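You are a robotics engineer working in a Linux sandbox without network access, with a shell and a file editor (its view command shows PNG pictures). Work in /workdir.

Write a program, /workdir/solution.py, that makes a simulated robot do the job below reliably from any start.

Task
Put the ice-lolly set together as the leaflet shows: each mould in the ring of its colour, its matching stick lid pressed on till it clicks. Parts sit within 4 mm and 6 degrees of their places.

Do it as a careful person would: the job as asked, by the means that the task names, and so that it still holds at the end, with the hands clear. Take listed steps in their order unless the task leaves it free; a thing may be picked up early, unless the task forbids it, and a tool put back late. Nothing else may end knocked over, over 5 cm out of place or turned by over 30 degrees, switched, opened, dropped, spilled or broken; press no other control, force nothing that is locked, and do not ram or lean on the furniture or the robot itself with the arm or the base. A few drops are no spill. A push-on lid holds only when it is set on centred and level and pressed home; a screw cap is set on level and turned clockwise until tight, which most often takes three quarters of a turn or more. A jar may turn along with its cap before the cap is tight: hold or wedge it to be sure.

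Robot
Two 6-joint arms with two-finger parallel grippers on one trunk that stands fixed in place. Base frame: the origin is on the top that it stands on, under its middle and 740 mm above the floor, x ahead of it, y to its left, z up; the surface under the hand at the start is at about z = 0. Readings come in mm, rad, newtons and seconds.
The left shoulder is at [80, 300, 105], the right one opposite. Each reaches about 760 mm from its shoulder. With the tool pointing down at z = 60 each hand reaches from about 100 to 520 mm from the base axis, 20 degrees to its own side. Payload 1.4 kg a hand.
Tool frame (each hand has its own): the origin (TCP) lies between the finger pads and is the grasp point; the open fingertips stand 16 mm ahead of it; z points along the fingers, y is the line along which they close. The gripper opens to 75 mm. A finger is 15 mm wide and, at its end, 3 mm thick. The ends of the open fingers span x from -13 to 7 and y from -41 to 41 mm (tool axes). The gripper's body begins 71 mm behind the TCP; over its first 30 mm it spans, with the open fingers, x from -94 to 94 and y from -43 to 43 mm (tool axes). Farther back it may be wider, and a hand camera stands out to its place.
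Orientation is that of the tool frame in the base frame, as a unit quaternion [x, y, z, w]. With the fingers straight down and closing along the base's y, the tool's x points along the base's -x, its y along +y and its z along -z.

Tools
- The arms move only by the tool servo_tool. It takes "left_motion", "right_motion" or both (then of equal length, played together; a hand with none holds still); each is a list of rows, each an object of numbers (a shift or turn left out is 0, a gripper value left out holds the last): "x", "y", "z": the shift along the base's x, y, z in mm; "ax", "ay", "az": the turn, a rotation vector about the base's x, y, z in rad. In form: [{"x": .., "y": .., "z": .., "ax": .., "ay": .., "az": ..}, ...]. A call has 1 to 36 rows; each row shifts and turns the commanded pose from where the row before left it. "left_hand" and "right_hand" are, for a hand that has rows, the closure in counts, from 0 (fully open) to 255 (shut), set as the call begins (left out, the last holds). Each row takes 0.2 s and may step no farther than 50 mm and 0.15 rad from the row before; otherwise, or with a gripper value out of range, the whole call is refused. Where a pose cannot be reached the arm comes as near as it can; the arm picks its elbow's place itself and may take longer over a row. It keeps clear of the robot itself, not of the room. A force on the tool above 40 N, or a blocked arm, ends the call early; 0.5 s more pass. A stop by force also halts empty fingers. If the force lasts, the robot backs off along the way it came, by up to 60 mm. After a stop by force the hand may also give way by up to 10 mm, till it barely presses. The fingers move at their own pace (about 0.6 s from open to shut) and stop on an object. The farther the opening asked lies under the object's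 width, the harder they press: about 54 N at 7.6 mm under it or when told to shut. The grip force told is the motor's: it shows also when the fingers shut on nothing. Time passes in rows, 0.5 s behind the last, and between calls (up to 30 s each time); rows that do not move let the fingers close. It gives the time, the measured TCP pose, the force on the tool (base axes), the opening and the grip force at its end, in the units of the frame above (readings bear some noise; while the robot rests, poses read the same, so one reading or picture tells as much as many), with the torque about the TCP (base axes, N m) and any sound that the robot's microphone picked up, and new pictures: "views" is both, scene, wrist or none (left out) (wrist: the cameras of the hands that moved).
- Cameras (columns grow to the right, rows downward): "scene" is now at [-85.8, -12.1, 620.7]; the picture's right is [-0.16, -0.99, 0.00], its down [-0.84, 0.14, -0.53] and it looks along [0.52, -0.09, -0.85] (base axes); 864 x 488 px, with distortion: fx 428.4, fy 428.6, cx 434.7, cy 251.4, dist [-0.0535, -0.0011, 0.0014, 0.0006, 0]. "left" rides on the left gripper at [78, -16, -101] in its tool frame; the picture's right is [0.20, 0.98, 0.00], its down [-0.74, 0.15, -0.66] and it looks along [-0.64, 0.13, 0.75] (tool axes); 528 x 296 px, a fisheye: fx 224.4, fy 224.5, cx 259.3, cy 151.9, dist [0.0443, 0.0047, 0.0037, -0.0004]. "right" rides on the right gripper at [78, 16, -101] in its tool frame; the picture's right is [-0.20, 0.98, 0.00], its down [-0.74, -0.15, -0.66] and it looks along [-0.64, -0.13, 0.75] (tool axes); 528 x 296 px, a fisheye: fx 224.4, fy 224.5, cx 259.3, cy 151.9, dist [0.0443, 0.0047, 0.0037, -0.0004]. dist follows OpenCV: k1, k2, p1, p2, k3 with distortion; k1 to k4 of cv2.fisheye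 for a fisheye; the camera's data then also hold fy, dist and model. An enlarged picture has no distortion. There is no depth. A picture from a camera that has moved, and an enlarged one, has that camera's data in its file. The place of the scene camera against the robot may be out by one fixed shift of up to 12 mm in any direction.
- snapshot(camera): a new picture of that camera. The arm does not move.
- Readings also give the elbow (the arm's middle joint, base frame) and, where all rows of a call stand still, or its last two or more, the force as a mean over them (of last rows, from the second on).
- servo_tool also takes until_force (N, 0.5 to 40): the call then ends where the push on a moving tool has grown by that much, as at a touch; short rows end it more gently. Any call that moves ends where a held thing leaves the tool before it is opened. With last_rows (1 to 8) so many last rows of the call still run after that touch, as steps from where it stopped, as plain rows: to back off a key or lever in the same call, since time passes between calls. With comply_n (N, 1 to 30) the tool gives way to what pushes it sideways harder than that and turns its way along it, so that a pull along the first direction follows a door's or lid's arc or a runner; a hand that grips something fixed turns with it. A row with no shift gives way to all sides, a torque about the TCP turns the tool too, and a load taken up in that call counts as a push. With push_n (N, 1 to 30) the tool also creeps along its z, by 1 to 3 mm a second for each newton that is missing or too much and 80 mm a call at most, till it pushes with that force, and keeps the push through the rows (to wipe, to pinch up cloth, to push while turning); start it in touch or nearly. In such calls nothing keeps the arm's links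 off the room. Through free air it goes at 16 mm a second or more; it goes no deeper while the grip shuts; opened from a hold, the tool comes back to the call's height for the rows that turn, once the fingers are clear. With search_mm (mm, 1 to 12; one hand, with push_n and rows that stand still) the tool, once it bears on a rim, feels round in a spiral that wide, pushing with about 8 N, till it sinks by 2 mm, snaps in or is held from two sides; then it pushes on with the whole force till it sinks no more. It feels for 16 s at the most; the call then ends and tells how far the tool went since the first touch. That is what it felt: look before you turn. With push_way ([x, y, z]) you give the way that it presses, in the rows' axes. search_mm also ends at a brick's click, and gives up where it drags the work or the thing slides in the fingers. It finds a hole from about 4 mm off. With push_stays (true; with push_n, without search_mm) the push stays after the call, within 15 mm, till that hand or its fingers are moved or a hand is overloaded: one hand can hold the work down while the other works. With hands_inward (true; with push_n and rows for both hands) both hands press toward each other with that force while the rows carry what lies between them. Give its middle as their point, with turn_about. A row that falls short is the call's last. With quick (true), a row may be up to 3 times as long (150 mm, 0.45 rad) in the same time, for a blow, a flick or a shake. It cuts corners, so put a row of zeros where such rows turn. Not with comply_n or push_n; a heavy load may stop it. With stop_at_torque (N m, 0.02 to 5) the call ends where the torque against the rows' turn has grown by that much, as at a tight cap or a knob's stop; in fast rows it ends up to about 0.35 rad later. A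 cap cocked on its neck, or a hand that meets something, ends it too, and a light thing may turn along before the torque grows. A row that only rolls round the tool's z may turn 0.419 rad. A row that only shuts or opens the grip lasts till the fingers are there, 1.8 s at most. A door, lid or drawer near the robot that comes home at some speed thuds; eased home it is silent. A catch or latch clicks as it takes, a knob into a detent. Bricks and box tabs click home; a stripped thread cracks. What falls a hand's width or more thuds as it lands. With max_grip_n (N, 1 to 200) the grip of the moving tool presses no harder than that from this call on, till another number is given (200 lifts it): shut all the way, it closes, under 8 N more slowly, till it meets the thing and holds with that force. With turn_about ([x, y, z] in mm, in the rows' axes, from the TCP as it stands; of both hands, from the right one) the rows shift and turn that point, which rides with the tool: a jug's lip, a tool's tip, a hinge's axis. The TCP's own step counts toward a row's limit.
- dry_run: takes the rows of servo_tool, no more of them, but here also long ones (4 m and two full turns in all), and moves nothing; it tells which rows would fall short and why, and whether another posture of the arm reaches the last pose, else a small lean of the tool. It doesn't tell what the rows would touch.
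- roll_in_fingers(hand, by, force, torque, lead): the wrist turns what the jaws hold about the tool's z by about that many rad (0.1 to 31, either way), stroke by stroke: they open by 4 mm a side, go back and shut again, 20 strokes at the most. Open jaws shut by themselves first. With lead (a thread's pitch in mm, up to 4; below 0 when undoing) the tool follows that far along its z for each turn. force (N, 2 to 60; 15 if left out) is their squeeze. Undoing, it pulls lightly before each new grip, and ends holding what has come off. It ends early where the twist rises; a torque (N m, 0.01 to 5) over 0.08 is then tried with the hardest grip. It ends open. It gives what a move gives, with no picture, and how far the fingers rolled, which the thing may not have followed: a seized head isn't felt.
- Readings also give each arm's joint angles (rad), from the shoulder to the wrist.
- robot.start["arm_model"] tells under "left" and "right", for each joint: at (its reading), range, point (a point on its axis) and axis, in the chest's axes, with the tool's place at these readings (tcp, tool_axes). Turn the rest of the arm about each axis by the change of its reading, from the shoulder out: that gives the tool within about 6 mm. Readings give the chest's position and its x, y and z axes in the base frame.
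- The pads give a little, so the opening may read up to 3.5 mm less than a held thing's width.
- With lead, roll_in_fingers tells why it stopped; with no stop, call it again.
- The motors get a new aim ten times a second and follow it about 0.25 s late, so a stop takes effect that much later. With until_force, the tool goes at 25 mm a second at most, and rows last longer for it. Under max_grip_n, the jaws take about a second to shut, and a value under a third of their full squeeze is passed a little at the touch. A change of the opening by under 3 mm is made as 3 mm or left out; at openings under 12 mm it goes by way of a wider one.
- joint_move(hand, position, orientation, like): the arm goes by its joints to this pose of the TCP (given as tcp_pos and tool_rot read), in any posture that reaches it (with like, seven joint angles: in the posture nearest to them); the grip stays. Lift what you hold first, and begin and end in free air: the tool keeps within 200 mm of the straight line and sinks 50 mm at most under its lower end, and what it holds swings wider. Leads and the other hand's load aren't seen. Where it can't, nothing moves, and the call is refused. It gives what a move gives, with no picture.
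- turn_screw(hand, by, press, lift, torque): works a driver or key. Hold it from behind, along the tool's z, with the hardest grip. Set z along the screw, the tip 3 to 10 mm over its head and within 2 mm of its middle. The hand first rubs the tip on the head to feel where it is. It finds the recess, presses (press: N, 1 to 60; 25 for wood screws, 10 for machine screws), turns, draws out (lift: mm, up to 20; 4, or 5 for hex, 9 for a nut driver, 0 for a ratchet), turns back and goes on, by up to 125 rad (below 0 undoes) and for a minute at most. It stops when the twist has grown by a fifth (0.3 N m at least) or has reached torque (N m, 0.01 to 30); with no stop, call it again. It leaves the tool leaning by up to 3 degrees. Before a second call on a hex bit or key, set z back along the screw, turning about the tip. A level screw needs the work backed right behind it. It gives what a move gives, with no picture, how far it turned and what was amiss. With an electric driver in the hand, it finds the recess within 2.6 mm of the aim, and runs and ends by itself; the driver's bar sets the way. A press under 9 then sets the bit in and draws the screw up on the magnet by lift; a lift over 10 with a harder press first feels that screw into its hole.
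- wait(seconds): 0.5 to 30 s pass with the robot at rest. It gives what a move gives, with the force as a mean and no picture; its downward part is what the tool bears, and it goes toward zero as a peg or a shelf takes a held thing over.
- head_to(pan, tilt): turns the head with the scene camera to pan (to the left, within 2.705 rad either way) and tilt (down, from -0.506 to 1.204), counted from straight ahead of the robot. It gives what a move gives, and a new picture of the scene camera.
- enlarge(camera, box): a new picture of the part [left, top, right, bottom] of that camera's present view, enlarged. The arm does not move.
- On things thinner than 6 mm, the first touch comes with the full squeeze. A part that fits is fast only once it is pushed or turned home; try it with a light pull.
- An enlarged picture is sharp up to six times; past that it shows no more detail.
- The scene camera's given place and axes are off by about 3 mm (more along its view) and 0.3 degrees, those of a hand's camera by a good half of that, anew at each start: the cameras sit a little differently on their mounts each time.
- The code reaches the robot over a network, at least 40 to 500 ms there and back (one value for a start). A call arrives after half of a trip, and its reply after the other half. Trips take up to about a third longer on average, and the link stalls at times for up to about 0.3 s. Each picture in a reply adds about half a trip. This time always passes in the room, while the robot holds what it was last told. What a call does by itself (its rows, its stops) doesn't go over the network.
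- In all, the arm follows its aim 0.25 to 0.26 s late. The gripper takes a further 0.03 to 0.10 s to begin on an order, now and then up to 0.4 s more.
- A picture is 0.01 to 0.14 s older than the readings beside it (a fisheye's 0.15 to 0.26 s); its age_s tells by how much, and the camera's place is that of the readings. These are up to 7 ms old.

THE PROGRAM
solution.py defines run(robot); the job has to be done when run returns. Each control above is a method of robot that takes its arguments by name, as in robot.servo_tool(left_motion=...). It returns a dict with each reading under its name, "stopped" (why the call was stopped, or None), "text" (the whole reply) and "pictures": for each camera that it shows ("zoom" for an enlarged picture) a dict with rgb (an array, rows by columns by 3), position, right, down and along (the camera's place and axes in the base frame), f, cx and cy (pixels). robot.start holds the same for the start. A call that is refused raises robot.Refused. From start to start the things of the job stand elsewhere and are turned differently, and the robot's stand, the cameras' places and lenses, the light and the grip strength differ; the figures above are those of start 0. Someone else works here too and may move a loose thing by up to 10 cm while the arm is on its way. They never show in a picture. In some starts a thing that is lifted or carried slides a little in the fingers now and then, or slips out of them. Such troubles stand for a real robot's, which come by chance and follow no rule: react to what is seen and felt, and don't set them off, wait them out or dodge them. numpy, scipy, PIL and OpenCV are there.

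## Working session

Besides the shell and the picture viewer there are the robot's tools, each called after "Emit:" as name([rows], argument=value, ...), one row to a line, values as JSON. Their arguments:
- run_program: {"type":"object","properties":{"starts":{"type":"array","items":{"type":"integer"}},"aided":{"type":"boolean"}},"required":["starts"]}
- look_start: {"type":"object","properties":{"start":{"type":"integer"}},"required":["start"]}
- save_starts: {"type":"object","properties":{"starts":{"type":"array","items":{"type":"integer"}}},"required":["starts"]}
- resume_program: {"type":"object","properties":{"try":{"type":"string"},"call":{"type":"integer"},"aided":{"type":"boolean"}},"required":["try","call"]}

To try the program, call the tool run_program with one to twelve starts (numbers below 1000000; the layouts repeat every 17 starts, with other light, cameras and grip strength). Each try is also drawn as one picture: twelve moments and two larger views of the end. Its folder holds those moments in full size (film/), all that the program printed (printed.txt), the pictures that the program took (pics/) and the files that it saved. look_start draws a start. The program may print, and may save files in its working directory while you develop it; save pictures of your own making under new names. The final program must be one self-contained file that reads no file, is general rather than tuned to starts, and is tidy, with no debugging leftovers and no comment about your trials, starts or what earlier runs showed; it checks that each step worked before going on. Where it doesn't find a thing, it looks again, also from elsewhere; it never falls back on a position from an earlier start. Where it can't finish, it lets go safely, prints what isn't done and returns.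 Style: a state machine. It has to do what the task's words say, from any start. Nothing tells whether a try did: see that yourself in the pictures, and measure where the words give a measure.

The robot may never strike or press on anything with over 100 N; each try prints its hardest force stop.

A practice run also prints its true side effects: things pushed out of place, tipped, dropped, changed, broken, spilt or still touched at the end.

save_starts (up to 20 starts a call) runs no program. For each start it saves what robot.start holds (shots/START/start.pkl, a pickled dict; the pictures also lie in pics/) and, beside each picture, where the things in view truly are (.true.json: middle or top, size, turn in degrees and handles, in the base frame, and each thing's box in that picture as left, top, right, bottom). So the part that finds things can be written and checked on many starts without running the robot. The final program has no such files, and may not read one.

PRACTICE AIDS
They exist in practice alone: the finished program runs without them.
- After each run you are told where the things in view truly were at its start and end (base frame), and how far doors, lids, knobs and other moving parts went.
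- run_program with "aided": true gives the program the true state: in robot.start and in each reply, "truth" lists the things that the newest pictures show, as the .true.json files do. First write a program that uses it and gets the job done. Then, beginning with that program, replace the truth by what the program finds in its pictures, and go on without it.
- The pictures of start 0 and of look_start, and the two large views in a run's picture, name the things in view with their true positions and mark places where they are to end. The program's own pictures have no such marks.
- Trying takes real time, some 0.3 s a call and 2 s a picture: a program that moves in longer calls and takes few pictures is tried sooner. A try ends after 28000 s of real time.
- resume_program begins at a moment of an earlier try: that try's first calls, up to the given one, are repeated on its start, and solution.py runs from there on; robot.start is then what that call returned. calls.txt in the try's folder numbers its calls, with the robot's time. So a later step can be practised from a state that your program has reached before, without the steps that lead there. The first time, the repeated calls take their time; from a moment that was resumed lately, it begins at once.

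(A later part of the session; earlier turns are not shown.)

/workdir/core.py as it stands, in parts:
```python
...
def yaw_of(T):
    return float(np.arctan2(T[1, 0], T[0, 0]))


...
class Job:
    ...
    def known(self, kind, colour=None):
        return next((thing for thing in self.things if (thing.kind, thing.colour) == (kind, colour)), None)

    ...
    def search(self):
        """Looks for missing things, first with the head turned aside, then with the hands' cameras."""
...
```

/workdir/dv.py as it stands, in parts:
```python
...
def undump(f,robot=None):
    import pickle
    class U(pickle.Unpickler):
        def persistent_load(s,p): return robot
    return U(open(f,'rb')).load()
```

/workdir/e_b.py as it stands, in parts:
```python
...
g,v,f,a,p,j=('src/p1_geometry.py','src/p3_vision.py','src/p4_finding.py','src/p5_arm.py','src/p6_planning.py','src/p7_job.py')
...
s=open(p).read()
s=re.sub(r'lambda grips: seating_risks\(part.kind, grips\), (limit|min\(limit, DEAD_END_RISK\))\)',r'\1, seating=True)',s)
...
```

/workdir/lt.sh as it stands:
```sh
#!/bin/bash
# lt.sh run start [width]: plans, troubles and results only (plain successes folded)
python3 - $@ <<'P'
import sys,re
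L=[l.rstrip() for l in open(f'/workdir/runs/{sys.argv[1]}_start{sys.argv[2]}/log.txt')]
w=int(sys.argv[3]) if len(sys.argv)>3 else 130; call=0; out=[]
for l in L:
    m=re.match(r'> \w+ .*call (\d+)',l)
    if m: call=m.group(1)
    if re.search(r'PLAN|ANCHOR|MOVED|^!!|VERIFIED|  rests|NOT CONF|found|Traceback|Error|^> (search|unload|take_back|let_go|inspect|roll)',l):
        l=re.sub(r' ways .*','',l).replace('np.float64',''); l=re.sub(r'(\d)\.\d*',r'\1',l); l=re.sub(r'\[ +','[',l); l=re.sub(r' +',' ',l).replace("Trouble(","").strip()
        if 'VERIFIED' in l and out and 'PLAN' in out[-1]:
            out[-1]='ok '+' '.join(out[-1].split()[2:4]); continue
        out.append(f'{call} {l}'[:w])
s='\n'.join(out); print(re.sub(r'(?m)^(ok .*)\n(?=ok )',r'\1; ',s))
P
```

```bash
cd /workdir && cat dev.py | head -150; grep -n "def fit_stand" -B3 -A75 src/p4_finding.py
```

```text
"""Development wrapper: logs calls, states and fits to files in the run's folder."""
import sys, pickle, time, traceback, json, glob, os, copyreg
sys.path.insert(0,'/workdir')
import core
from core import *
from dv import overlay, undump
np.set_printoptions(precision=1,suppress=True,linewidth=200)
cv2.setNumThreads(1)
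LOG=open('log.txt','w'); TRACK=open('track.txt','w')
def log(*a): print(*a,file=LOG,flush=True)
class Proxy:
    def __init__(s,robot,n=0): s.r=robot; s.start=robot.start; s.Refused=robot.Refused; s.n=n; s.truth={}; s.note(robot.start); s.t=0
    def note(s,rep):
        t=rep.get('truth') or []
        for o in (t['things'] if isinstance(t,dict) else t):
            old=s.truth.get(o['name']); s.truth[o['name']]=o
            if old and 'shirt' not in o['name'] and norm(np.subtract(o['centre'],old['centre']))>6 and not (JOB and JOB.part and tname(JOB.part)==o['name'] and JOB.hold is not None): log('  MOVED',o['name'],old['centre'],'->',o['centre'],'t',o.get('tilt'),'call',s.n)
    def __getattr__(s,name):
        f=getattr(s.r,name)
        def call(**k):
            s.n+=1; rep=f(**k); s.note(rep)
            if name=='enlarge' and k['camera'] in HANDS:
                a=JOB.arms[HANDS.index(k['camera'])]; d=rep['pictures']['zoom']['position']-(forward(a.hand,a.q)@a.mount)[:3,3]
                if norm(d)>0.6: log('   #drift',d)
            if name=='joint_move':
                h=k['hand']; T=forward(h,joints_from_reading(h,rep[h+'_joint angles'])); G=JOB.arms[HANDS.index(h)].aim
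                log(f"   ANCHOR #{s.n} t{rep['time']} {h} off",T[:3,3]-G[:3,3],f"{np.degrees(apart(T,G)[1]):.1f}d",rep['stopped'],rep['text'][:100].replace('\n',' | '))
            if name=='servo_tool':
                s.t=rep['time']
                extra=[l for l in rep['text'].split('\n') if l and not l.startswith(('left_','right_','time','chest','head','truth')) and 'allow a turn' not in l and 'so far' not in l and l!=rep['stopped']]
                h='left' if 'left_motion' in k else 'right'; a=JOB.arms[HANDS.index(h)]
                q=joints_from_reading(h,rep[h+'_joint angles']); T=forward(h,q); qc=inverse(h,a.aim)[0]
                opts={x:v for x,v in k.items() if not x.endswith('motion')}
                who=sys._getframe(3).f_code.co_name; G=stepped(a.aim,-a.lead)
                print(json.dumps([h,who,JOB.hold is not None,a.q.tolist(),qc.tolist(),q.tolist(),rep[h+'_ft_force'],rep[h+'_torque']]),file=TRACK,flush=True)
                log(f"   #{s.n} t{rep['time']} {h[0]} {who} {len(k[h+'_motion'])} {opts or ''} off",T[:3,3]-G[:3,3],f"{np.degrees(apart(T,G)[1]):.1f}d F",rep[h+'_ft_force'],'gap',rep[h+'_finger_gap'],*(['T',rep[h+'_torque'],[(o['centre'],o['tilt']) for n,o in s.truth.items() if n.startswith(JOB.part.colour)]] if who=='push' else []),*(['**',rep['stopped'],extra] if extra or rep['stopped'] else []))
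            return rep
        return call
JOB=None; FITS=[0]
def tname(t): return {'plate':'white rack plate','stand':'steel lolly stand'}.get(t.kind) or f"{t.colour} {'lolly mould' if t.kind=='mould' else 'stick lid'}"
def brief(t): return f"{t.name} {t.middle()} t{np.degrees(np.arccos(np.clip(t.T[2,2],-1,1))):.0f}{'' if t.sure else ' unsure'}"
_assess=Job.assess; CASES=open('cases.pkl','wb')
_fit=core.fit_thing
def fit_thing_kept(*a,**k):
    f=_fit(*a,**k); fit_thing_kept.last=(a[0],f); return f
core.fit_thing=fit_thing_kept
def assess(self,thing,view,slack,reach=12.0,least=0.18):
    T,merit=_assess(self,thing,view,slack,reach,least); shown,f=fit_thing_kept.last
    k=1
    while sys._getframe(k).f_code.co_name in('measured','locate','ring_in','mouth_in'): k+=1
    who=sys._getframe(k).f_code.co_name; o=self.robot.truth.get(tname(thing))
    pickle.dump(dict(call=self.robot.n,who=who,T=view.T,white=self.white if view.size[0]>600 else self.arm.white,thing=(thing.kind,thing.T,thing.colour),slack=slack,reach=reach,clicked=set(self.clicked),
        things=[(t.kind,t.T,t.colour,t.seated) for t in self.things if t is not thing],truth=o,tool=self.arm and self.arm.tool()),CASES); CASES.flush()
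    if who=='likeliest':
        fr=sys._getframe(k); trials=fr.f_locals['trials']; HOLDS_.append((merit*trials[len(HOLDS_)][3],thing.T,shown,f))
        if len(HOLDS_)<len(trials): return T,merit
        j=int(np.argmax([h[0] for h in HOLDS_])); m,_,shown,f=HOLDS_[j]; before=HOLDS_[0][1]; who=sys._getframe(k+1).f_code.co_name+f'[{j}]'; HOLDS_.clear()
    else: m,before=merit,thing.T
    FITS[0]+=1; n=FITS[0]
    turn=angle_between(f.T[:3,2],before[:3,2]) if thing.shape else apart(f.T,before)[1]
    tr=f"| vs truth {(thing.middle(f.T)+(11*EZ if thing.kind=='plate' else 0))-o['centre']} t{o['tilt']}" if o else ''
    log(f"  fit{n} {who} {thing.name} at",f.T[:3,3],f"t{np.degrees(np.arccos(min(1,f.T[2,2]))):.1f} moved",f.T[:3,3]-before[:3,3],f"{np.degrees(turn):.1f}d n={f.count} share={f.share:.2f}{'' if m else ' REJECTED'}",tr)
    cv2.imwrite(f'fit{n:03d}.jpg',overlay(view,[(s,T) for c,s,T in shown.placed(f.T) if c in HUES]),[1,80])
    return T,merit
Job.assess=assess; HOLDS_=[]
_mouth=Job.mouth_in
def mouth_in(self,view,mould):
    T=_mouth(self,view,mould); o=self.robot.truth.get(tname(mould))
    log(f'  mouth height {view.T[2,3]-97:.0f} at',T[:3,3],*(['vs truth',mould.middle(T)-o['centre']] if o else []))
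    return T
Job.mouth_in=mouth_in
_conf=Sight.confirms
def confirms(self,thing):
    r=_conf(self,thing)
    if not r:
        FITS[0]+=1; log(f'  fit{FITS[0]} NOT CONFIRMED',brief(thing),self.agreement(thing,self.view.mask(thing.colour)) if thing.shape else '')
        cv2.imwrite(f'fit{FITS[0]:03d}.jpg',overlay(self.view,[(s,T) for c,s,T in thing.placed()]),[1,80])
    return r
Sight.confirms=confirms
_fp=Sight.find_parts
def find_parts(self,colour,kinds):
    r=_fp(self,colour,kinds)
    if JOB.robot.n>15:
        for p in r: log('  found',brief(p))
    return r
Sight.find_parts=find_parts
_learn=Arm.learn
def learn(self,view,things,doubt):
    n=len(self.marks); m=_learn(self,view,things,doubt); FITS[0]+=1
    e=self.error
    log(f"  fit{FITS[0]} learn {self.hand} doubt {doubt:.0f} miss {m or -1:.1f} marks +{len(self.marks)-n} q",self.q,'err',np.degrees(e[:6]),e[6:9])
    cv2.imwrite(f'fit{FITS[0]:03d}.jpg',overlay(view,[(s,T) for t in things for c,s,T in t.placed() if c in COLOURS and apply(inv(view.T),T[:3,3])[2]>60],2),[1,70])
    return m
Arm.learn=learn
RISK=[0]; _adopt=Job.adopt
def adopt(self,part,plan):
    m=_adopt(self,part,plan)
    if m: RISK[0]=m.risk
    return m
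Job.adopt=adopt
def slim(cls,drop):
    def make(o): return (object.__new__,(cls,),{k:v for k,v in vars(o).items() if k not in drop})
    return make
class Pk(pickle.Pickler):
    dispatch_table={**copyreg.dispatch_table,View:slim(View,('image','hsv','masks','edges')),Planner:slim(Planner,('grips',))}
    def persistent_id(s,o): return 'robot' if isinstance(o,Proxy) else None
def dump(job,f): Pk(open(f,'wb')).dump(job)
def wrap_state(name):
    f=getattr(Job,name)
    def g(self):
        t=time.process_time(); log(f"> {name} {self.part.name if self.part and name not in ('choose','check','survey') else ''} call {self.robot.n}")
        if name in SAVE_AT: dump(self,f'state_{self.robot.n}_{name}.pkl')
        try: r=f(self)
        except Exception as e: log('!!',name,repr(e)); dump(self,f'trouble_{self.robot.n}.pkl'); raise
        if name=='choose' and r and r.__name__=='reach':
            take,put=self.take,self.put; G=inv(take.part_T)@take.tool
            log(f"  PLAN {brief(self.part)} {take.arm.hand} w{take.width:.0f} lean {np.degrees(np.arctan2(np.hypot(G[0,2],G[1,2]),-G[2,2]))*np.sign(-G[2,0]):.0f} r{RISK[0]:.1f} to",
                *(['SEAT'] if self.to_seat else [put.part_T[:3,3],f"t{np.degrees(np.arccos(min(1,put.part_T[2,2]))):.0f}"] if put else ['ROLL' if take.stroke else 'PINCH']),'ways at',G[:3,3],'z',take.tool[:3,2].round(2).tolist(),*[np.round(w).astype(int).tolist() for w in (take.empty,take.loaded)+((put.loaded,put.empty) if put else ())],f'cpu {time.process_time()-t:.1f}')
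            COUNT['carries']+=1
        if name=='verify': log('  VERIFIED' if self.part.seated else '  rests',brief(self.part))
        if STOP and STOP(self,name): return None
        return r
    g.__name__=name; setattr(Job,name,g)
SAVE_AT=('choose','seat_lid','press','recover','seat_plate'); STOP=None; COUNT={'carries':0}
STATES=[n for n in 'audit begin check survey calibrate inspect search choose reach grasp carry lay_down seat_plate seat_mould seat_lid press release verify recover unload let_go take_back finish give_up roll approach'.split() if hasattr(Job,n)]
for n in STATES: wrap_state(n)
def run(robot,resume=None,state=None):
    global JOB
    t=time.time()
    if resume:
        _,n,name=os.path.basename(resume)[:-4].split('_',2); P=Proxy(robot,int(n)); JOB=undump('/workdir/runs/'+resume,P)
        JOB.planner.grips=Planner(JOB.arms,JOB.things).grips
        if not hasattr(JOB,'audit_due'): JOB.audit_due=True
        for a in JOB.arms:
            if not hasattr(a,'low'): a.low,a.high=JOINT_LOW,JOINT_HIGH
            if not hasattr(a,'postures'): a.postures,a.doubt=[a.q]*12,7.
        for thing in JOB.things: thing.shape=SHAPES.get(thing.kind); thing.members=Thing(thing.kind,thing.T,thing.colour).members
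    else: P=Proxy(robot); JOB=Job(P); name='begin'
    import builtins
    core.print=lambda *a: log('PRINT',*a)
    try: JOB.run(getattr(JOB,state or name))
    except Exception: log(traceback.format_exc()); print(traceback.format_exc()[-500:])
    json.dump(P.truth,open('end.json','w'))
    print(f'calls {P.n} undone {len(JOB.undone())} carries {COUNT["carries"]} troubles {JOB.troubles} real {time.time()-t:.0f}s cpu {time.process_time():.0f}s')
148-    return best
149-
150-
151:def fit_stand(view, T):
152-    """The stand's best fit from a few poses round the given one."""
153-    fits = []
154-    for shift in (0 * EX, 9 * EX, -9 * EX, 9 * EY, -9 * EY):
155-        trial = T @ pose(shift)
156-        for scales in ((6, 4, 2, 1), (1, 0.7, 0.5)):
157-            fit = fit_body(MODELS["stand"][:1], trial, {"steel": steel_outline(view, trial)}, ON_TABLE, scales)
158-            trial = fit.T
159-        fits.append(fit)
160-    return max(fits, key=lambda fit: fit.count - 0.6 * apart(fit.T, T)[0])
161-
162-
163-def is_bare(stand, things):
164-    """Whether the plate leaves the stand's edges in sight."""
165-    return not any(thing.seated or thing.kind == "plate" and apart(thing.T, stand.T)[0] < 100 for thing in things)
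166-
167-
168-def thick_pin_lead(view, T):
169-    """Positive if the thick pin is at the +x end of the pose."""
170-    return sum(np.sign(x) * (pin_contrast(view, T, x, PIN_RADII[1]) - pin_contrast(view, T, x, PIN_RADII[0]))
171-               for x in (-PIN_X, PIN_X))
172-
173-
174-def find_stand(view):
175-    _, saturation, value = np.moveaxis(view.hsv, -1, 0)
176-    dark = np.clip(0.95 - value, 0, 0.45) * (saturation < 0.25) * (1 - view.mask("teal")) * (value > 0.15)
177-    base = MODELS["stand"][0][1]
178-    T, _ = search_level(view, dark, np.vstack([border(base, -9), border(base, -40)]), border(base, 12),
179-                        (330, -50, 0), (150, 280, rad(90)), (14, 14, rad(7.5)))
180-    fit = fit_stand(view, T)
181-    if fit.count < 50:
182-        return None
183-    return Thing("stand", fit.T if thick_pin_lead(view, fit.T) > 0 else fit.T @ spin(2, np.pi))
184-
185-
186-def blobs(mask, least):
187-    """The pixels (column, row) of each connected patch of a mask, the largest first."""
188-    _, labels, stats, _ = cv2.connectedComponentsWithStats(mask)
189-    return [np.argwhere(labels[top:top + height, left:left + width] == k)[:, ::-1] + (left, top)
190-            for k, (left, top, width, height, area) in sorted(enumerate(stats), key=lambda item: -item[1][4])
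191-            if k and area >= least]
192-
193-
194-def find_plate(view):
195-    """The plate, by the pair of coloured patches that best explains its other rings."""
196-    turns = np.linspace(0, 2 * np.pi, 12, endpoint=False)
197-    band = 23 * np.c_[np.cos(turns), np.sin(turns), 0 * turns]
198-    middles = {colour: [(p.min(0) + p.max(0)) / 2 for p in blobs(view.mask(colour), (view.focal[0] / 70) ** 2)[:4]]
199-               for colour in COLOURS}
200-    best, most = None, 0.0
201-    for (first, second), z in product(combinations(COLOURS, 2), (12, PLATE_TOP)):
202-        step = np.subtract(RINGS[second], RINGS[first])
203-        for pixels in product(middles[first], middles[second]):
204-            a, b = view.on_level(pixels, z)
205-            if abs(norm(b - a) / norm(step) - 1) < 0.12:
206-                T = pose((a + b) / 2, EZ * (np.arctan2(*(b - a)[1::-1]) - np.arctan2(*step[::-1])))
207-                T = T @ pose((*-np.add(RINGS[first], RINGS[second]) / 2, 0))
208-                seen = sum(view.sample(view.mask(colour), view.project(apply(T, band + (*xy, 0)))[None]).mean()
209-                           for colour, xy in RINGS.items())
210-                if seen > most:
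211-                    best, most = T, seen
212-    if most < 2.0:
213-        return None
214-    plate = Thing("plate", best)
215-    plate.T = fit_thing(plate, view, (15, 15, 25, 0.15, 0.15, 0.15)).T
216-    return plate
217-
218-
219-# ---------------------------------------------------------------------------
220-# Finding moulds and lids
221-# ---------------------------------------------------------------------------
222-
223-AT_REST = (12, 12, 0.7, 0.012, 0.012, 0.3)
224-LEANING = (8, 8, 3, 0.25, 0.25, 0.25)
225-NEARBY = (4, 4, 3, 0.04, 0.04, 0.12)
226-STEEL_MIRROR = pose(24 * EZ) @ np.diag([1, 1, -1, 1])
```

```bash
cd /workdir && ls runs/063_start186/*.pkl | xargs -n1 basename | tr '\n' ' ' | cut -c1-900; echo; cat > t_186.py <<'E'
import glob,re,numpy as np
from core import *
from dv import undump
np.set_printoptions(precision=1,suppress=True)
fs=sorted(glob.glob('runs/063_start186/state_*_choose.pkl'),key=lambda f:int(re.search(r'state_(\d+)',f).group(1)))
for f in fs[:22]:
    J=undump(f,None); s=J.known('stand'); p=J.known('plate')
    print(f[18:],s and (s.T[:3,3],round(np.degrees(yaw_of(s.T)),1)),p and (p.T[:3,3],round(np.degrees(yaw_of(p.T)),1),p.seated,p.sure),J.had_plate)
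E
python3 t_186.py; grep -n "def confirms" -A32 src/p4_finding.py
```

```text
cases.pkl state_108_recover.pkl state_120_choose.pkl state_121_choose.pkl state_135_seat_plate.pkl state_153_recover.pkl state_156_choose.pkl state_157_choose.pkl state_160_seat_plate.pkl state_171_recover.pkl state_174_choose.pkl state_175_choose.pkl state_178_seat_plate.pkl state_190_recover.pkl state_191_recover.pkl state_205_choose.pkl state_206_choose.pkl state_219_seat_plate.pkl state_227_recover.pkl state_230_choose.pkl state_231_choose.pkl state_234_seat_plate.pkl state_242_recover.pkl state_245_choose.pkl state_246_choose.pkl state_249_seat_plate.pkl state_257_recover.pkl state_272_choose.pkl state_273_choose.pkl state_286_seat_plate.pkl state_297_recover.pkl state_300_choose.pkl state_301_choose.pkl state_307_seat_plate.pkl state_318_recover.pkl state_321_choose.pkl state_322_choose.pkl state_328_seat_plate.pkl state_334_recover.pkl state_354_choose.pkl state_368_recover.pkl st

state_39_choose.pkl (array([380.4,   7.6,  -0. ]), np.float64(157.6)) (array([ 246.4, -278.6,   13.6]), np.float64(176.7), False, True) False
state_58_choose.pkl (array([380.4,   7.6,  -0. ]), np.float64(157.6)) (array([ 278.6, -299.5,  647.4]), np.float64(-4.5), False, False) False
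state_59_choose.pkl (array([380.4,   7.6,  -0. ]), np.float64(157.6)) (array([ 278.6, -299.5,  647.4]), np.float64(-4.5), False, False) False
state_70_choose.pkl (array([380.4,   7.6,  -0. ]), np.float64(157.6)) (array([ 278. , -300. ,  651.3]), np.float64(-3.2), False, False) False
state_71_choose.pkl (array([380.4,   7.6,  -0. ]), np.float64(157.6)) (array([ 278. , -300. ,  651.3]), np.float64(-3.2), False, False) False
state_85_choose.pkl (array([380.4,   7.6,  -0. ]), np.float64(157.6)) (array([ 259.7, -377. ,   13.2]), np.float64(-92.0), np.False_, True) False
state_120_choose.pkl (array([382.3,  11.9,   0. ]), np.float64(157.2)) (array([382.4,   9. ,  55.8]), np.float64(157.5), np.False_, True) False
state_121_choose.pkl (array([382.3,  11.9,   0. ]), np.float64(157.2)) (array([382.4,   9. ,  55.8]), np.float64(157.5), np.False_, True) False
state_156_choose.pkl (array([382.3,  11.9,   0. ]), np.float64(157.2)) (array([292. , 293.5, 639.3]), np.float64(0.3), False, False) False
state_157_choose.pkl (array([382.3,  11.9,   0. ]), np.float64(157.2)) (array([292. , 293.5, 639.3]), np.float64(0.3), False, False) False
state_174_choose.pkl (array([382.3,  11.9,   0. ]), np.float64(157.2)) (array([291.1, 297.9, 635.2]), np.float64(3.5), False, False) False
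state_175_choose.pkl (array([382.3,  11.9,   0. ]), np.float64(157.2)) (array([291.1, 297.9, 635.2]), np.float64(3.5), False, False) False
state_205_choose.pkl (array([382.3,  11.9,   0. ]), np.float64(157.2)) (array([381.6,   8.7,  55.8]), np.float64(157.7), np.False_, True) False
state_206_choose.pkl (array([382.3,  11.9,   0. ]), np.float64(157.2)) (array([381.6,   8.7,  55.8]), np.float64(157.7), np.False_, True) False
state_230_choose.pkl (array([382.3,  11.9,   0. ]), np.float64(157.2)) (array([285.3, 295.6, 644.9]), np.float64(0.7), False, False) False
state_231_choose.pkl (array([382.3,  11.9,   0. ]), np.float64(157.2)) (array([285.3, 295.6, 644.9]), np.float64(0.7), False, False) False
state_245_choose.pkl (array([382.3,  11.9,   0. ]), np.float64(157.2)) (array([286.3, 298.9, 643.4]), np.float64(1.7), False, False) False
state_246_choose.pkl (array([382.3,  11.9,   0. ]), np.float64(157.2)) (array([286.3, 298.9, 643.4]), np.float64(1.7), False, False) False
state_272_choose.pkl (array([382.3,  11.9,   0. ]), np.float64(157.2)) (array([380.8,   8.8,  55.8]), np.float64(157.8), np.False_, True) False
state_273_choose.pkl (array([382.3,  11.9,   0. ]), np.float64(157.2)) (array([380.8,   8.8,  55.8]), np.float64(157.8), np.False_, True) False
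state_300_choose.pkl (array([382.3,  11.9,   0. ]), np.float64(157.2)) (array([295.2, 296.2, 631. ]), np.float64(6.2), False, False) False
state_301_choose.pkl (array([382.3,  11.9,   0. ]), np.float64(157.2)) (array([295.2, 296.2, 631. ]), np.float64(6.2), False, False) False
319:    def confirms(self, thing):
320-        """Whether nothing in the view speaks against a thing being where it is believed to be."""
321-        if thing.shape:
322-            shown, missing = self.agreement(thing, self.view.mask(thing.colour))
323-            return missing <= 0.2 * shown + 0.1 * self.view.silhouette(thing.placed())[0].sum()
324-        if thing.kind == "plate":
325-            fit = fit_thing(thing, self.view, NEARBY, 8, self.things)
326-        elif thing.kind.endswith("rack"):
327-            fit = fit_thing(thing, self.view, ON_TABLE, 10)
328-        elif thing.kind == "stand" and is_bare(thing, self.things):
329-            fit = fit_stand(self.view, thing.T)
330-        else:
331-            return True
332-        distance, angle = apart(fit.T, thing.T)
333-        return fit.count > 20 and fit.share > 0.35 and distance < 4 and angle < 0.04
334-
335-    def unrest(self, part):
336-        """How far a part is sunk into the furniture or, if it lies on its side, how far its rim floats."""
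337-        skin = SKINS[part.kind]
338-        gaps = self.furniture.clearance(apply(part.T, skin)[:, None], 0.0, 10.0)
339-        floating = gaps[np.hypot(skin[:, 0], skin[:, 1]) > 20].min() if abs(part.T[2, 2]) < 0.9 else 0.0
340-        return max(-gaps.min(), 0.6 * floating)
341-
342-    def guesses(self, kind, patch, mask, count):
343-        """Distinct resting poses that put the most of a part on a patch and the least on background."""
344-        view, shape = self.view, SHAPES[kind]
345-        eye, ray = view.T[:3, 3], view.rays(patch.mean(0))[0]
346-        across = axial_pose(eye, ray)[:3, :2]
347-        cells = np.stack(np.meshgrid(*[np.arange(-52, 53) * 2.0] * 2), -1) @ across.T
348-        ranked = []
349-        for face, T in surfaces(self.things):
350-            level = apply(T, face.high * EZ)[2] + 22
351-            centre = view.on_level(patch.mean(0), level)[0]
```

View /workdir/runs/063_start186/fit027.jpg

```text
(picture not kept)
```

```bash
cd /workdir && awk '/> choose  call 39/{f=1} /> choose  call 85/{f=0} f' runs/063_start186/log.txt | cut -c1-230 | head -70; for s in 174 180 181 203 205 187 188; do echo "== $s"; ./lt.sh 063 $s 170 | grep -E '!!|MOVED|NOT CONF'; done
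```

```text
> choose  call 39
  PLAN plate [ 246.4 -278.6   13.6] t0 right w8 lean -15 r0.4 to [ 258.7 -331.7   14. ] t0 ways at [ 0.  0. 20.] z [-0.25, 0.01, -0.97] [[14, -1, 53]] [[0, 0, 34]] [[0, 0, 50]] [[-7, 13, 53]] cpu 0.8
> reach plate call 39
   #40 t133.6 r set_fingers 4 {'right_hand': 160} off [ 0.9  2.7 -2.1] 0.6d F [-0.4, -0.1, 0.2] gap 27.8
   #41 t141.3 r sweep 35  off [ 1.1 -1.5 -1. ] 0.8d F [-1.6, -0.5, 0.1] gap 27.8
  fit11 learn right doubt 7 miss 1.3 marks +5 q [ 0.   0.2  1.9  1.4 -0.   0.1] err [ 0.3 -0.1 -1.  -1.5  1.6 -3.4] [-8.9  5.2 -4.1]
  fit12 reach[0] plate at [ 246.1 -278.1   14.9] t0.8 moved [-0.4  0.5  1.3] 1.0d n=694 share=0.77 | vs truth [0.1 0.9 0.9] t0
> approach plate call 43
   #44 t146.0 r approach 15 {'until_force': 12} off [-1.5 -0.6  0.4] 0.7d F [-0.1, -0.2, -0.8] gap 27.8
   #45 t147.1 r settle 2  off [ 0.7 -0.3  0.2] 0.4d F [-1.4, 0.5, -0.1] gap 27.8
> grasp plate call 45
   #46 t148.8 r set_fingers 4 {'right_hand': 255} off [ 0.9 -0.1  0.5] 0.2d F [1.1, 0.1, 0.8] gap 9.6
   #47 t151.4 r grasp 9  off [ 3.6  0.1 -0.7] 0.7d F [-0.3, 0.8, -0.9] gap 9.6
  fit13 measure_hold[0] plate at [ 250.7 -278.4   47.5] t0.4 moved [ 0.7 -0.4 -0.8] 0.4d n=820 share=0.78 | vs truth [1.7 0.6 0.5] t1
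> carry plate call 48
   #49 t159.1 r sweep 32  off [-3.5  2.  -0.9] 1.0d F [-0.2, 0.3, -0.6] gap 9.6
  fit14 learn right doubt 10 miss -1.0 marks +1 q [ 0.2 -0.4  2.4  1.2  0.2 -1.8] err [ 0.3 -0.  -1.  -1.5  1.6 -3.3] [-8.8  5.1 -3.9]
   #drift [ 0.6  0.3 -0.4]
  fit15 measure_hold[0] plate at [ 255.1 -329.1   62.5] t1.1 moved [-0.   0.4 -0.4] 0.3d n=869 share=0.89 | vs truth [ 2.1  0.9 -0.5] t1
> lay_down plate call 51
   #52 t161.2 r settle 2  off [-1.6  1.  -0.3] 0.5d F [-1.0, -0.1, -1.4] gap 9.6
   #53 t162.3 r settle 2  off [ 0.4 -0.2  0. ] 0.3d F [-0.5, -0.7, -0.7] gap 9.6
  MOVED green stick lid [390.0, -373.0, 32.0] -> [380.0, -381.0, 25.0] t 71 call 54
   #54 t165.7 r lay_down 13 {'until_force': 7} off [ 7.5 -7.3  7.7] 3.8d F [-1.3, 0.2, -0.2] gap 9.6 ** stopped in row 13 (right hand): the force on the tool changed by as much as was asked; the commanded pose now lies on the row'
!! lay_down Trouble('the plate met something on its way down')
PRINT lay_down: the plate met something on its way down
> recover plate call 54
   #55 t168.6 r recover 11  off [-3.   3.9 -0.7] 1.1d F [-1.1, -0.4, -2.1] gap 9.6
> check  call 55
   #56 t176.5 r sweep 36  off [ 5.8  0.6 -7.4] 1.9d F [0.0, 0.1, -2.6] gap 9.6
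   #57 t178.0 r sweep 4  off [ 4.1  1.  -5.5] 1.5d F [1.0, 0.3, -2.2] gap 9.6
> choose  call 58
> audit plate call 58
> check  call 58
> choose  call 59
> unload plate call 59
> carry plate call 59
   #60 t188.7 r sweep 36  off [ 0.1 -1.1 -0.7] 1.9d F [-2.1, 0.1, -1.3] gap 9.6
   #61 t189.6 r sweep 1  off [ 0.1 -1.1 -0.7] 1.9d F [-0.7, -0.4, -1.5] gap 9.6
  fit16 learn right doubt 10 miss 1.0 marks +3 q [-0.1  0.2  1.8  1.4 -0.2  0.8] err [ 0.3 -0.1 -1.  -1.5  1.6 -3.3] [-8.8  5.2 -4.1]
  fit17 measure_hold[0] plate at [ 296.3 -267.7   78.5] t1.1 moved [ 0.1  1.4 -1.3] 0.6d n=773 share=0.81 | vs truth [1.3 1.3 0.5] t2
> lay_down plate call 63
   #64 t191.8 r settle 2  off [ 1.5 -1.3 -1. ] 0.9d F [0.1, 0.4, -0.9] gap 9.6
   #65 t192.9 r settle 2  off [-0.1 -0.5 -0. ] 0.3d F [-0.7, 1.0, -2.1] gap 9.6
   #66 t194.8 r lay_down 17 {'until_force': 7} off [-2.   1.  55.4] 0.6d F [-0.9, 0.0, -2.1] gap 9.6 ** stopped in row 5 (right hand): the force on the tool changed by as much as was asked; the commanded pose now lies on the row's
!! lay_down Trouble('the plate met something on its way down')
PRINT lay_down: the plate met something on its way down
> recover plate call 66
   #67 t196.3 r recover 4  off [ 0.8  0.1 -0.4] 0.2d F [0.1, -0.5, -2.0] gap 9.6
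> check  call 67
   #68 t204.4 r sweep 36  off [ 2.9 -0.6 -2.7] 2.1d F [0.5, -0.2, -1.4] gap 9.6
   #69 t205.3 r sweep 1  off [ 2.8 -0.6 -2.6] 2.1d F [0.2, 0.5, -3.2] gap 9.6
> choose  call 70
> audit plate call 70
> check  call 70
> choose  call 71
> unload plate call 71
> carry plate call 71
   #72 t216.1 r sweep 36  off [-0.7  2.9  1.1] 1.3d F [-0.4, 0.0, -1.1] gap 9.6
   #73 t217.4 r sweep 3  off [-1.6  2.9  0.3] 0.7d F [1.2, 0.1, -0.7] gap 9.6
  fit18 learn right doubt 10 miss -1.0 marks +1 q [ 0.  -0.2  2.3  1.1  0.2 -1.4] err [ 0.3 -0.2 -0.9 -1.5  1.6 -3.4] [-8.8  5.4 -4.2]
  fit19 measure_hold[0] plate at [ 259.6 -373.6   46.6] t0.6 moved [ 0.5 -3.8 -1.6] 1.0d n=828 share=0.77 | vs truth [ 1.6  0.4 -0.4] t1
> lay_down plate call 75
   #76 t219.5 r settle 2  off [-1.5  1.4  0.3] 0.4d F [0.2, 0.4, -0.4] gap 9.6
   #77 t220.6 r settle 2  off [-1.2  0.7 -0.6] 0.5d F [-0.3, 0.7, -0.1] gap 9.6
   #78 t221.8 r settle 2  off [ 0.7 -0.6  0.5] 0.4d F [-1.4, -0.3, -1.7] gap 9.6
   #79 t224.7 r lay_down 10 {'until_force': 7} off [ 0.9 -4.1  0.2] 0.7d F [0.8, 0.7, -0.6] gap 9.6
> release plate call 79
   #80 t226.4 r set_fingers 4 {'right_hand': 139} off [ 0.7 -3.  -0.1] 1.0d F [-0.3, 0.5, 0.6] gap 34.4
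   #81 t229.8 r release 13  off [ 1.9 -2.4 -0.1] 1.0d F [-1.2, -0.4, -0.2] gap 34.4
== 174
57 !! seat_plate 'the plate did not go down into its place')
203 MOVED blue lolly mould [349, -126, 68] -> [349, -127, 55] t 0 call 204
396 !! carry 'the right arm was stopped: stopped in row 6 (right hand): the held thing left the tool; the commanded pose is now the measured one')
== 180
165 MOVED red lolly mould [428, -11, 69] -> [428, -11, 55] t 0 call 166
235 !! carry 'the right arm was stopped: stopped in row 6 (right hand): the held thing left the tool; the commanded pose is now the measured one')
268 MOVED blue lolly mould [337, -77, 68] -> [336, -75, 56] t 8 call 269
304 !! carry 'the left arm was stopped: stopped in row 5 (left hand): the held thing left the tool; the commanded pose is now the measured one')
342 MOVED green lolly mould [335, -13, 63] -> [335, -12, 56] t 13 call 343
405 !! approach 'the hand met something on its way to the orange lid')
406 MOVED orange stick lid [151, -422, 23] -> [146, -427, 24] t 112 call 407
== 181
56 !! seat_plate 'the plate did not go down into its place')
72 !! seat_plate 'the plate did not go down into its place')
85 !! seat_plate 'the plate did not go down into its place')
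213 MOVED orange lolly mould [285, -60, 66] -> [285, -61, 55] t 0 call 214
391 MOVED red stick lid [443, -446, 56] -> [440, -432, 56] t 0 call 392
391 MOVED green stick lid [368, -366, 56] -> [361, -356, 56] t 0 call 392
391 MOVED purple stick lid [368, -446, 56] -> [365, -435, 56] t 0 call 392
391 MOVED right mould board [321, -366, 32] -> [315, -358, 32] t 0 call 392
402 fit120 NOT CONFIRMED lid rack [321 -366 -0 ] t0
== 203
35 fit11 NOT CONFIRMED lid rack [376 -285 -0 ] t0
58 MOVED green stick lid [390, -373, 32] -> [382, -379, 25] t 71 call 61
58 !! lay_down 'the plate met something on its way down')
73 !! lay_down 'the plate met something on its way down')
84 !! lay_down 'the plate met something on its way down')
92 MOVED white rack plate [285, -349, 36] -> [283, -348, 30] t 5 call 93
97 fit26 NOT CONFIRMED lid rack [376 -285 -0 ] t0
553 MOVED green stick lid [386, -377, 25] -> [378, -343, 25] t 71 call 554
== 205
48 !! carry 'the right arm was stopped: stopped in row 6 (right hand): the held thing left the tool; the commanded pose is now the measured one')
113 MOVED yellow lolly mould [392, -142, 64] -> [390, -144, 56] t 13 call 114
291 MOVED yellow stick lid [151, -521, 25] -> [145, -523, 24] t 112 call 292
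334 !! carry 'the right arm was stopped: stopped in row 27 (right hand): the held thing left the tool; the commanded pose is now the measured one')
473 !! release 'the right arm cannot reach that far')
474 !! recover 'the right arm cannot reach that far')
== 187
79 !! carry 'the left arm was stopped: stopped in row 17 (left hand): the held thing left the tool; the commanded pose is now the measured one')
440 MOVED blue stick lid [150, -556, 18] -> [150, -564, 17] t 71 call 441
== 188
138 MOVED red lolly mould [390, -18, 70] -> [390, -16, 55] t 0 call 139
358 fit118 NOT CONFIRMED purple lid [552 -536 23] t113 ((18), (102))
379 !! carry 'the right arm was stopped: stopped in row 28 (right hand): the held thing left the tool; the commanded pose is now the measured one')
```

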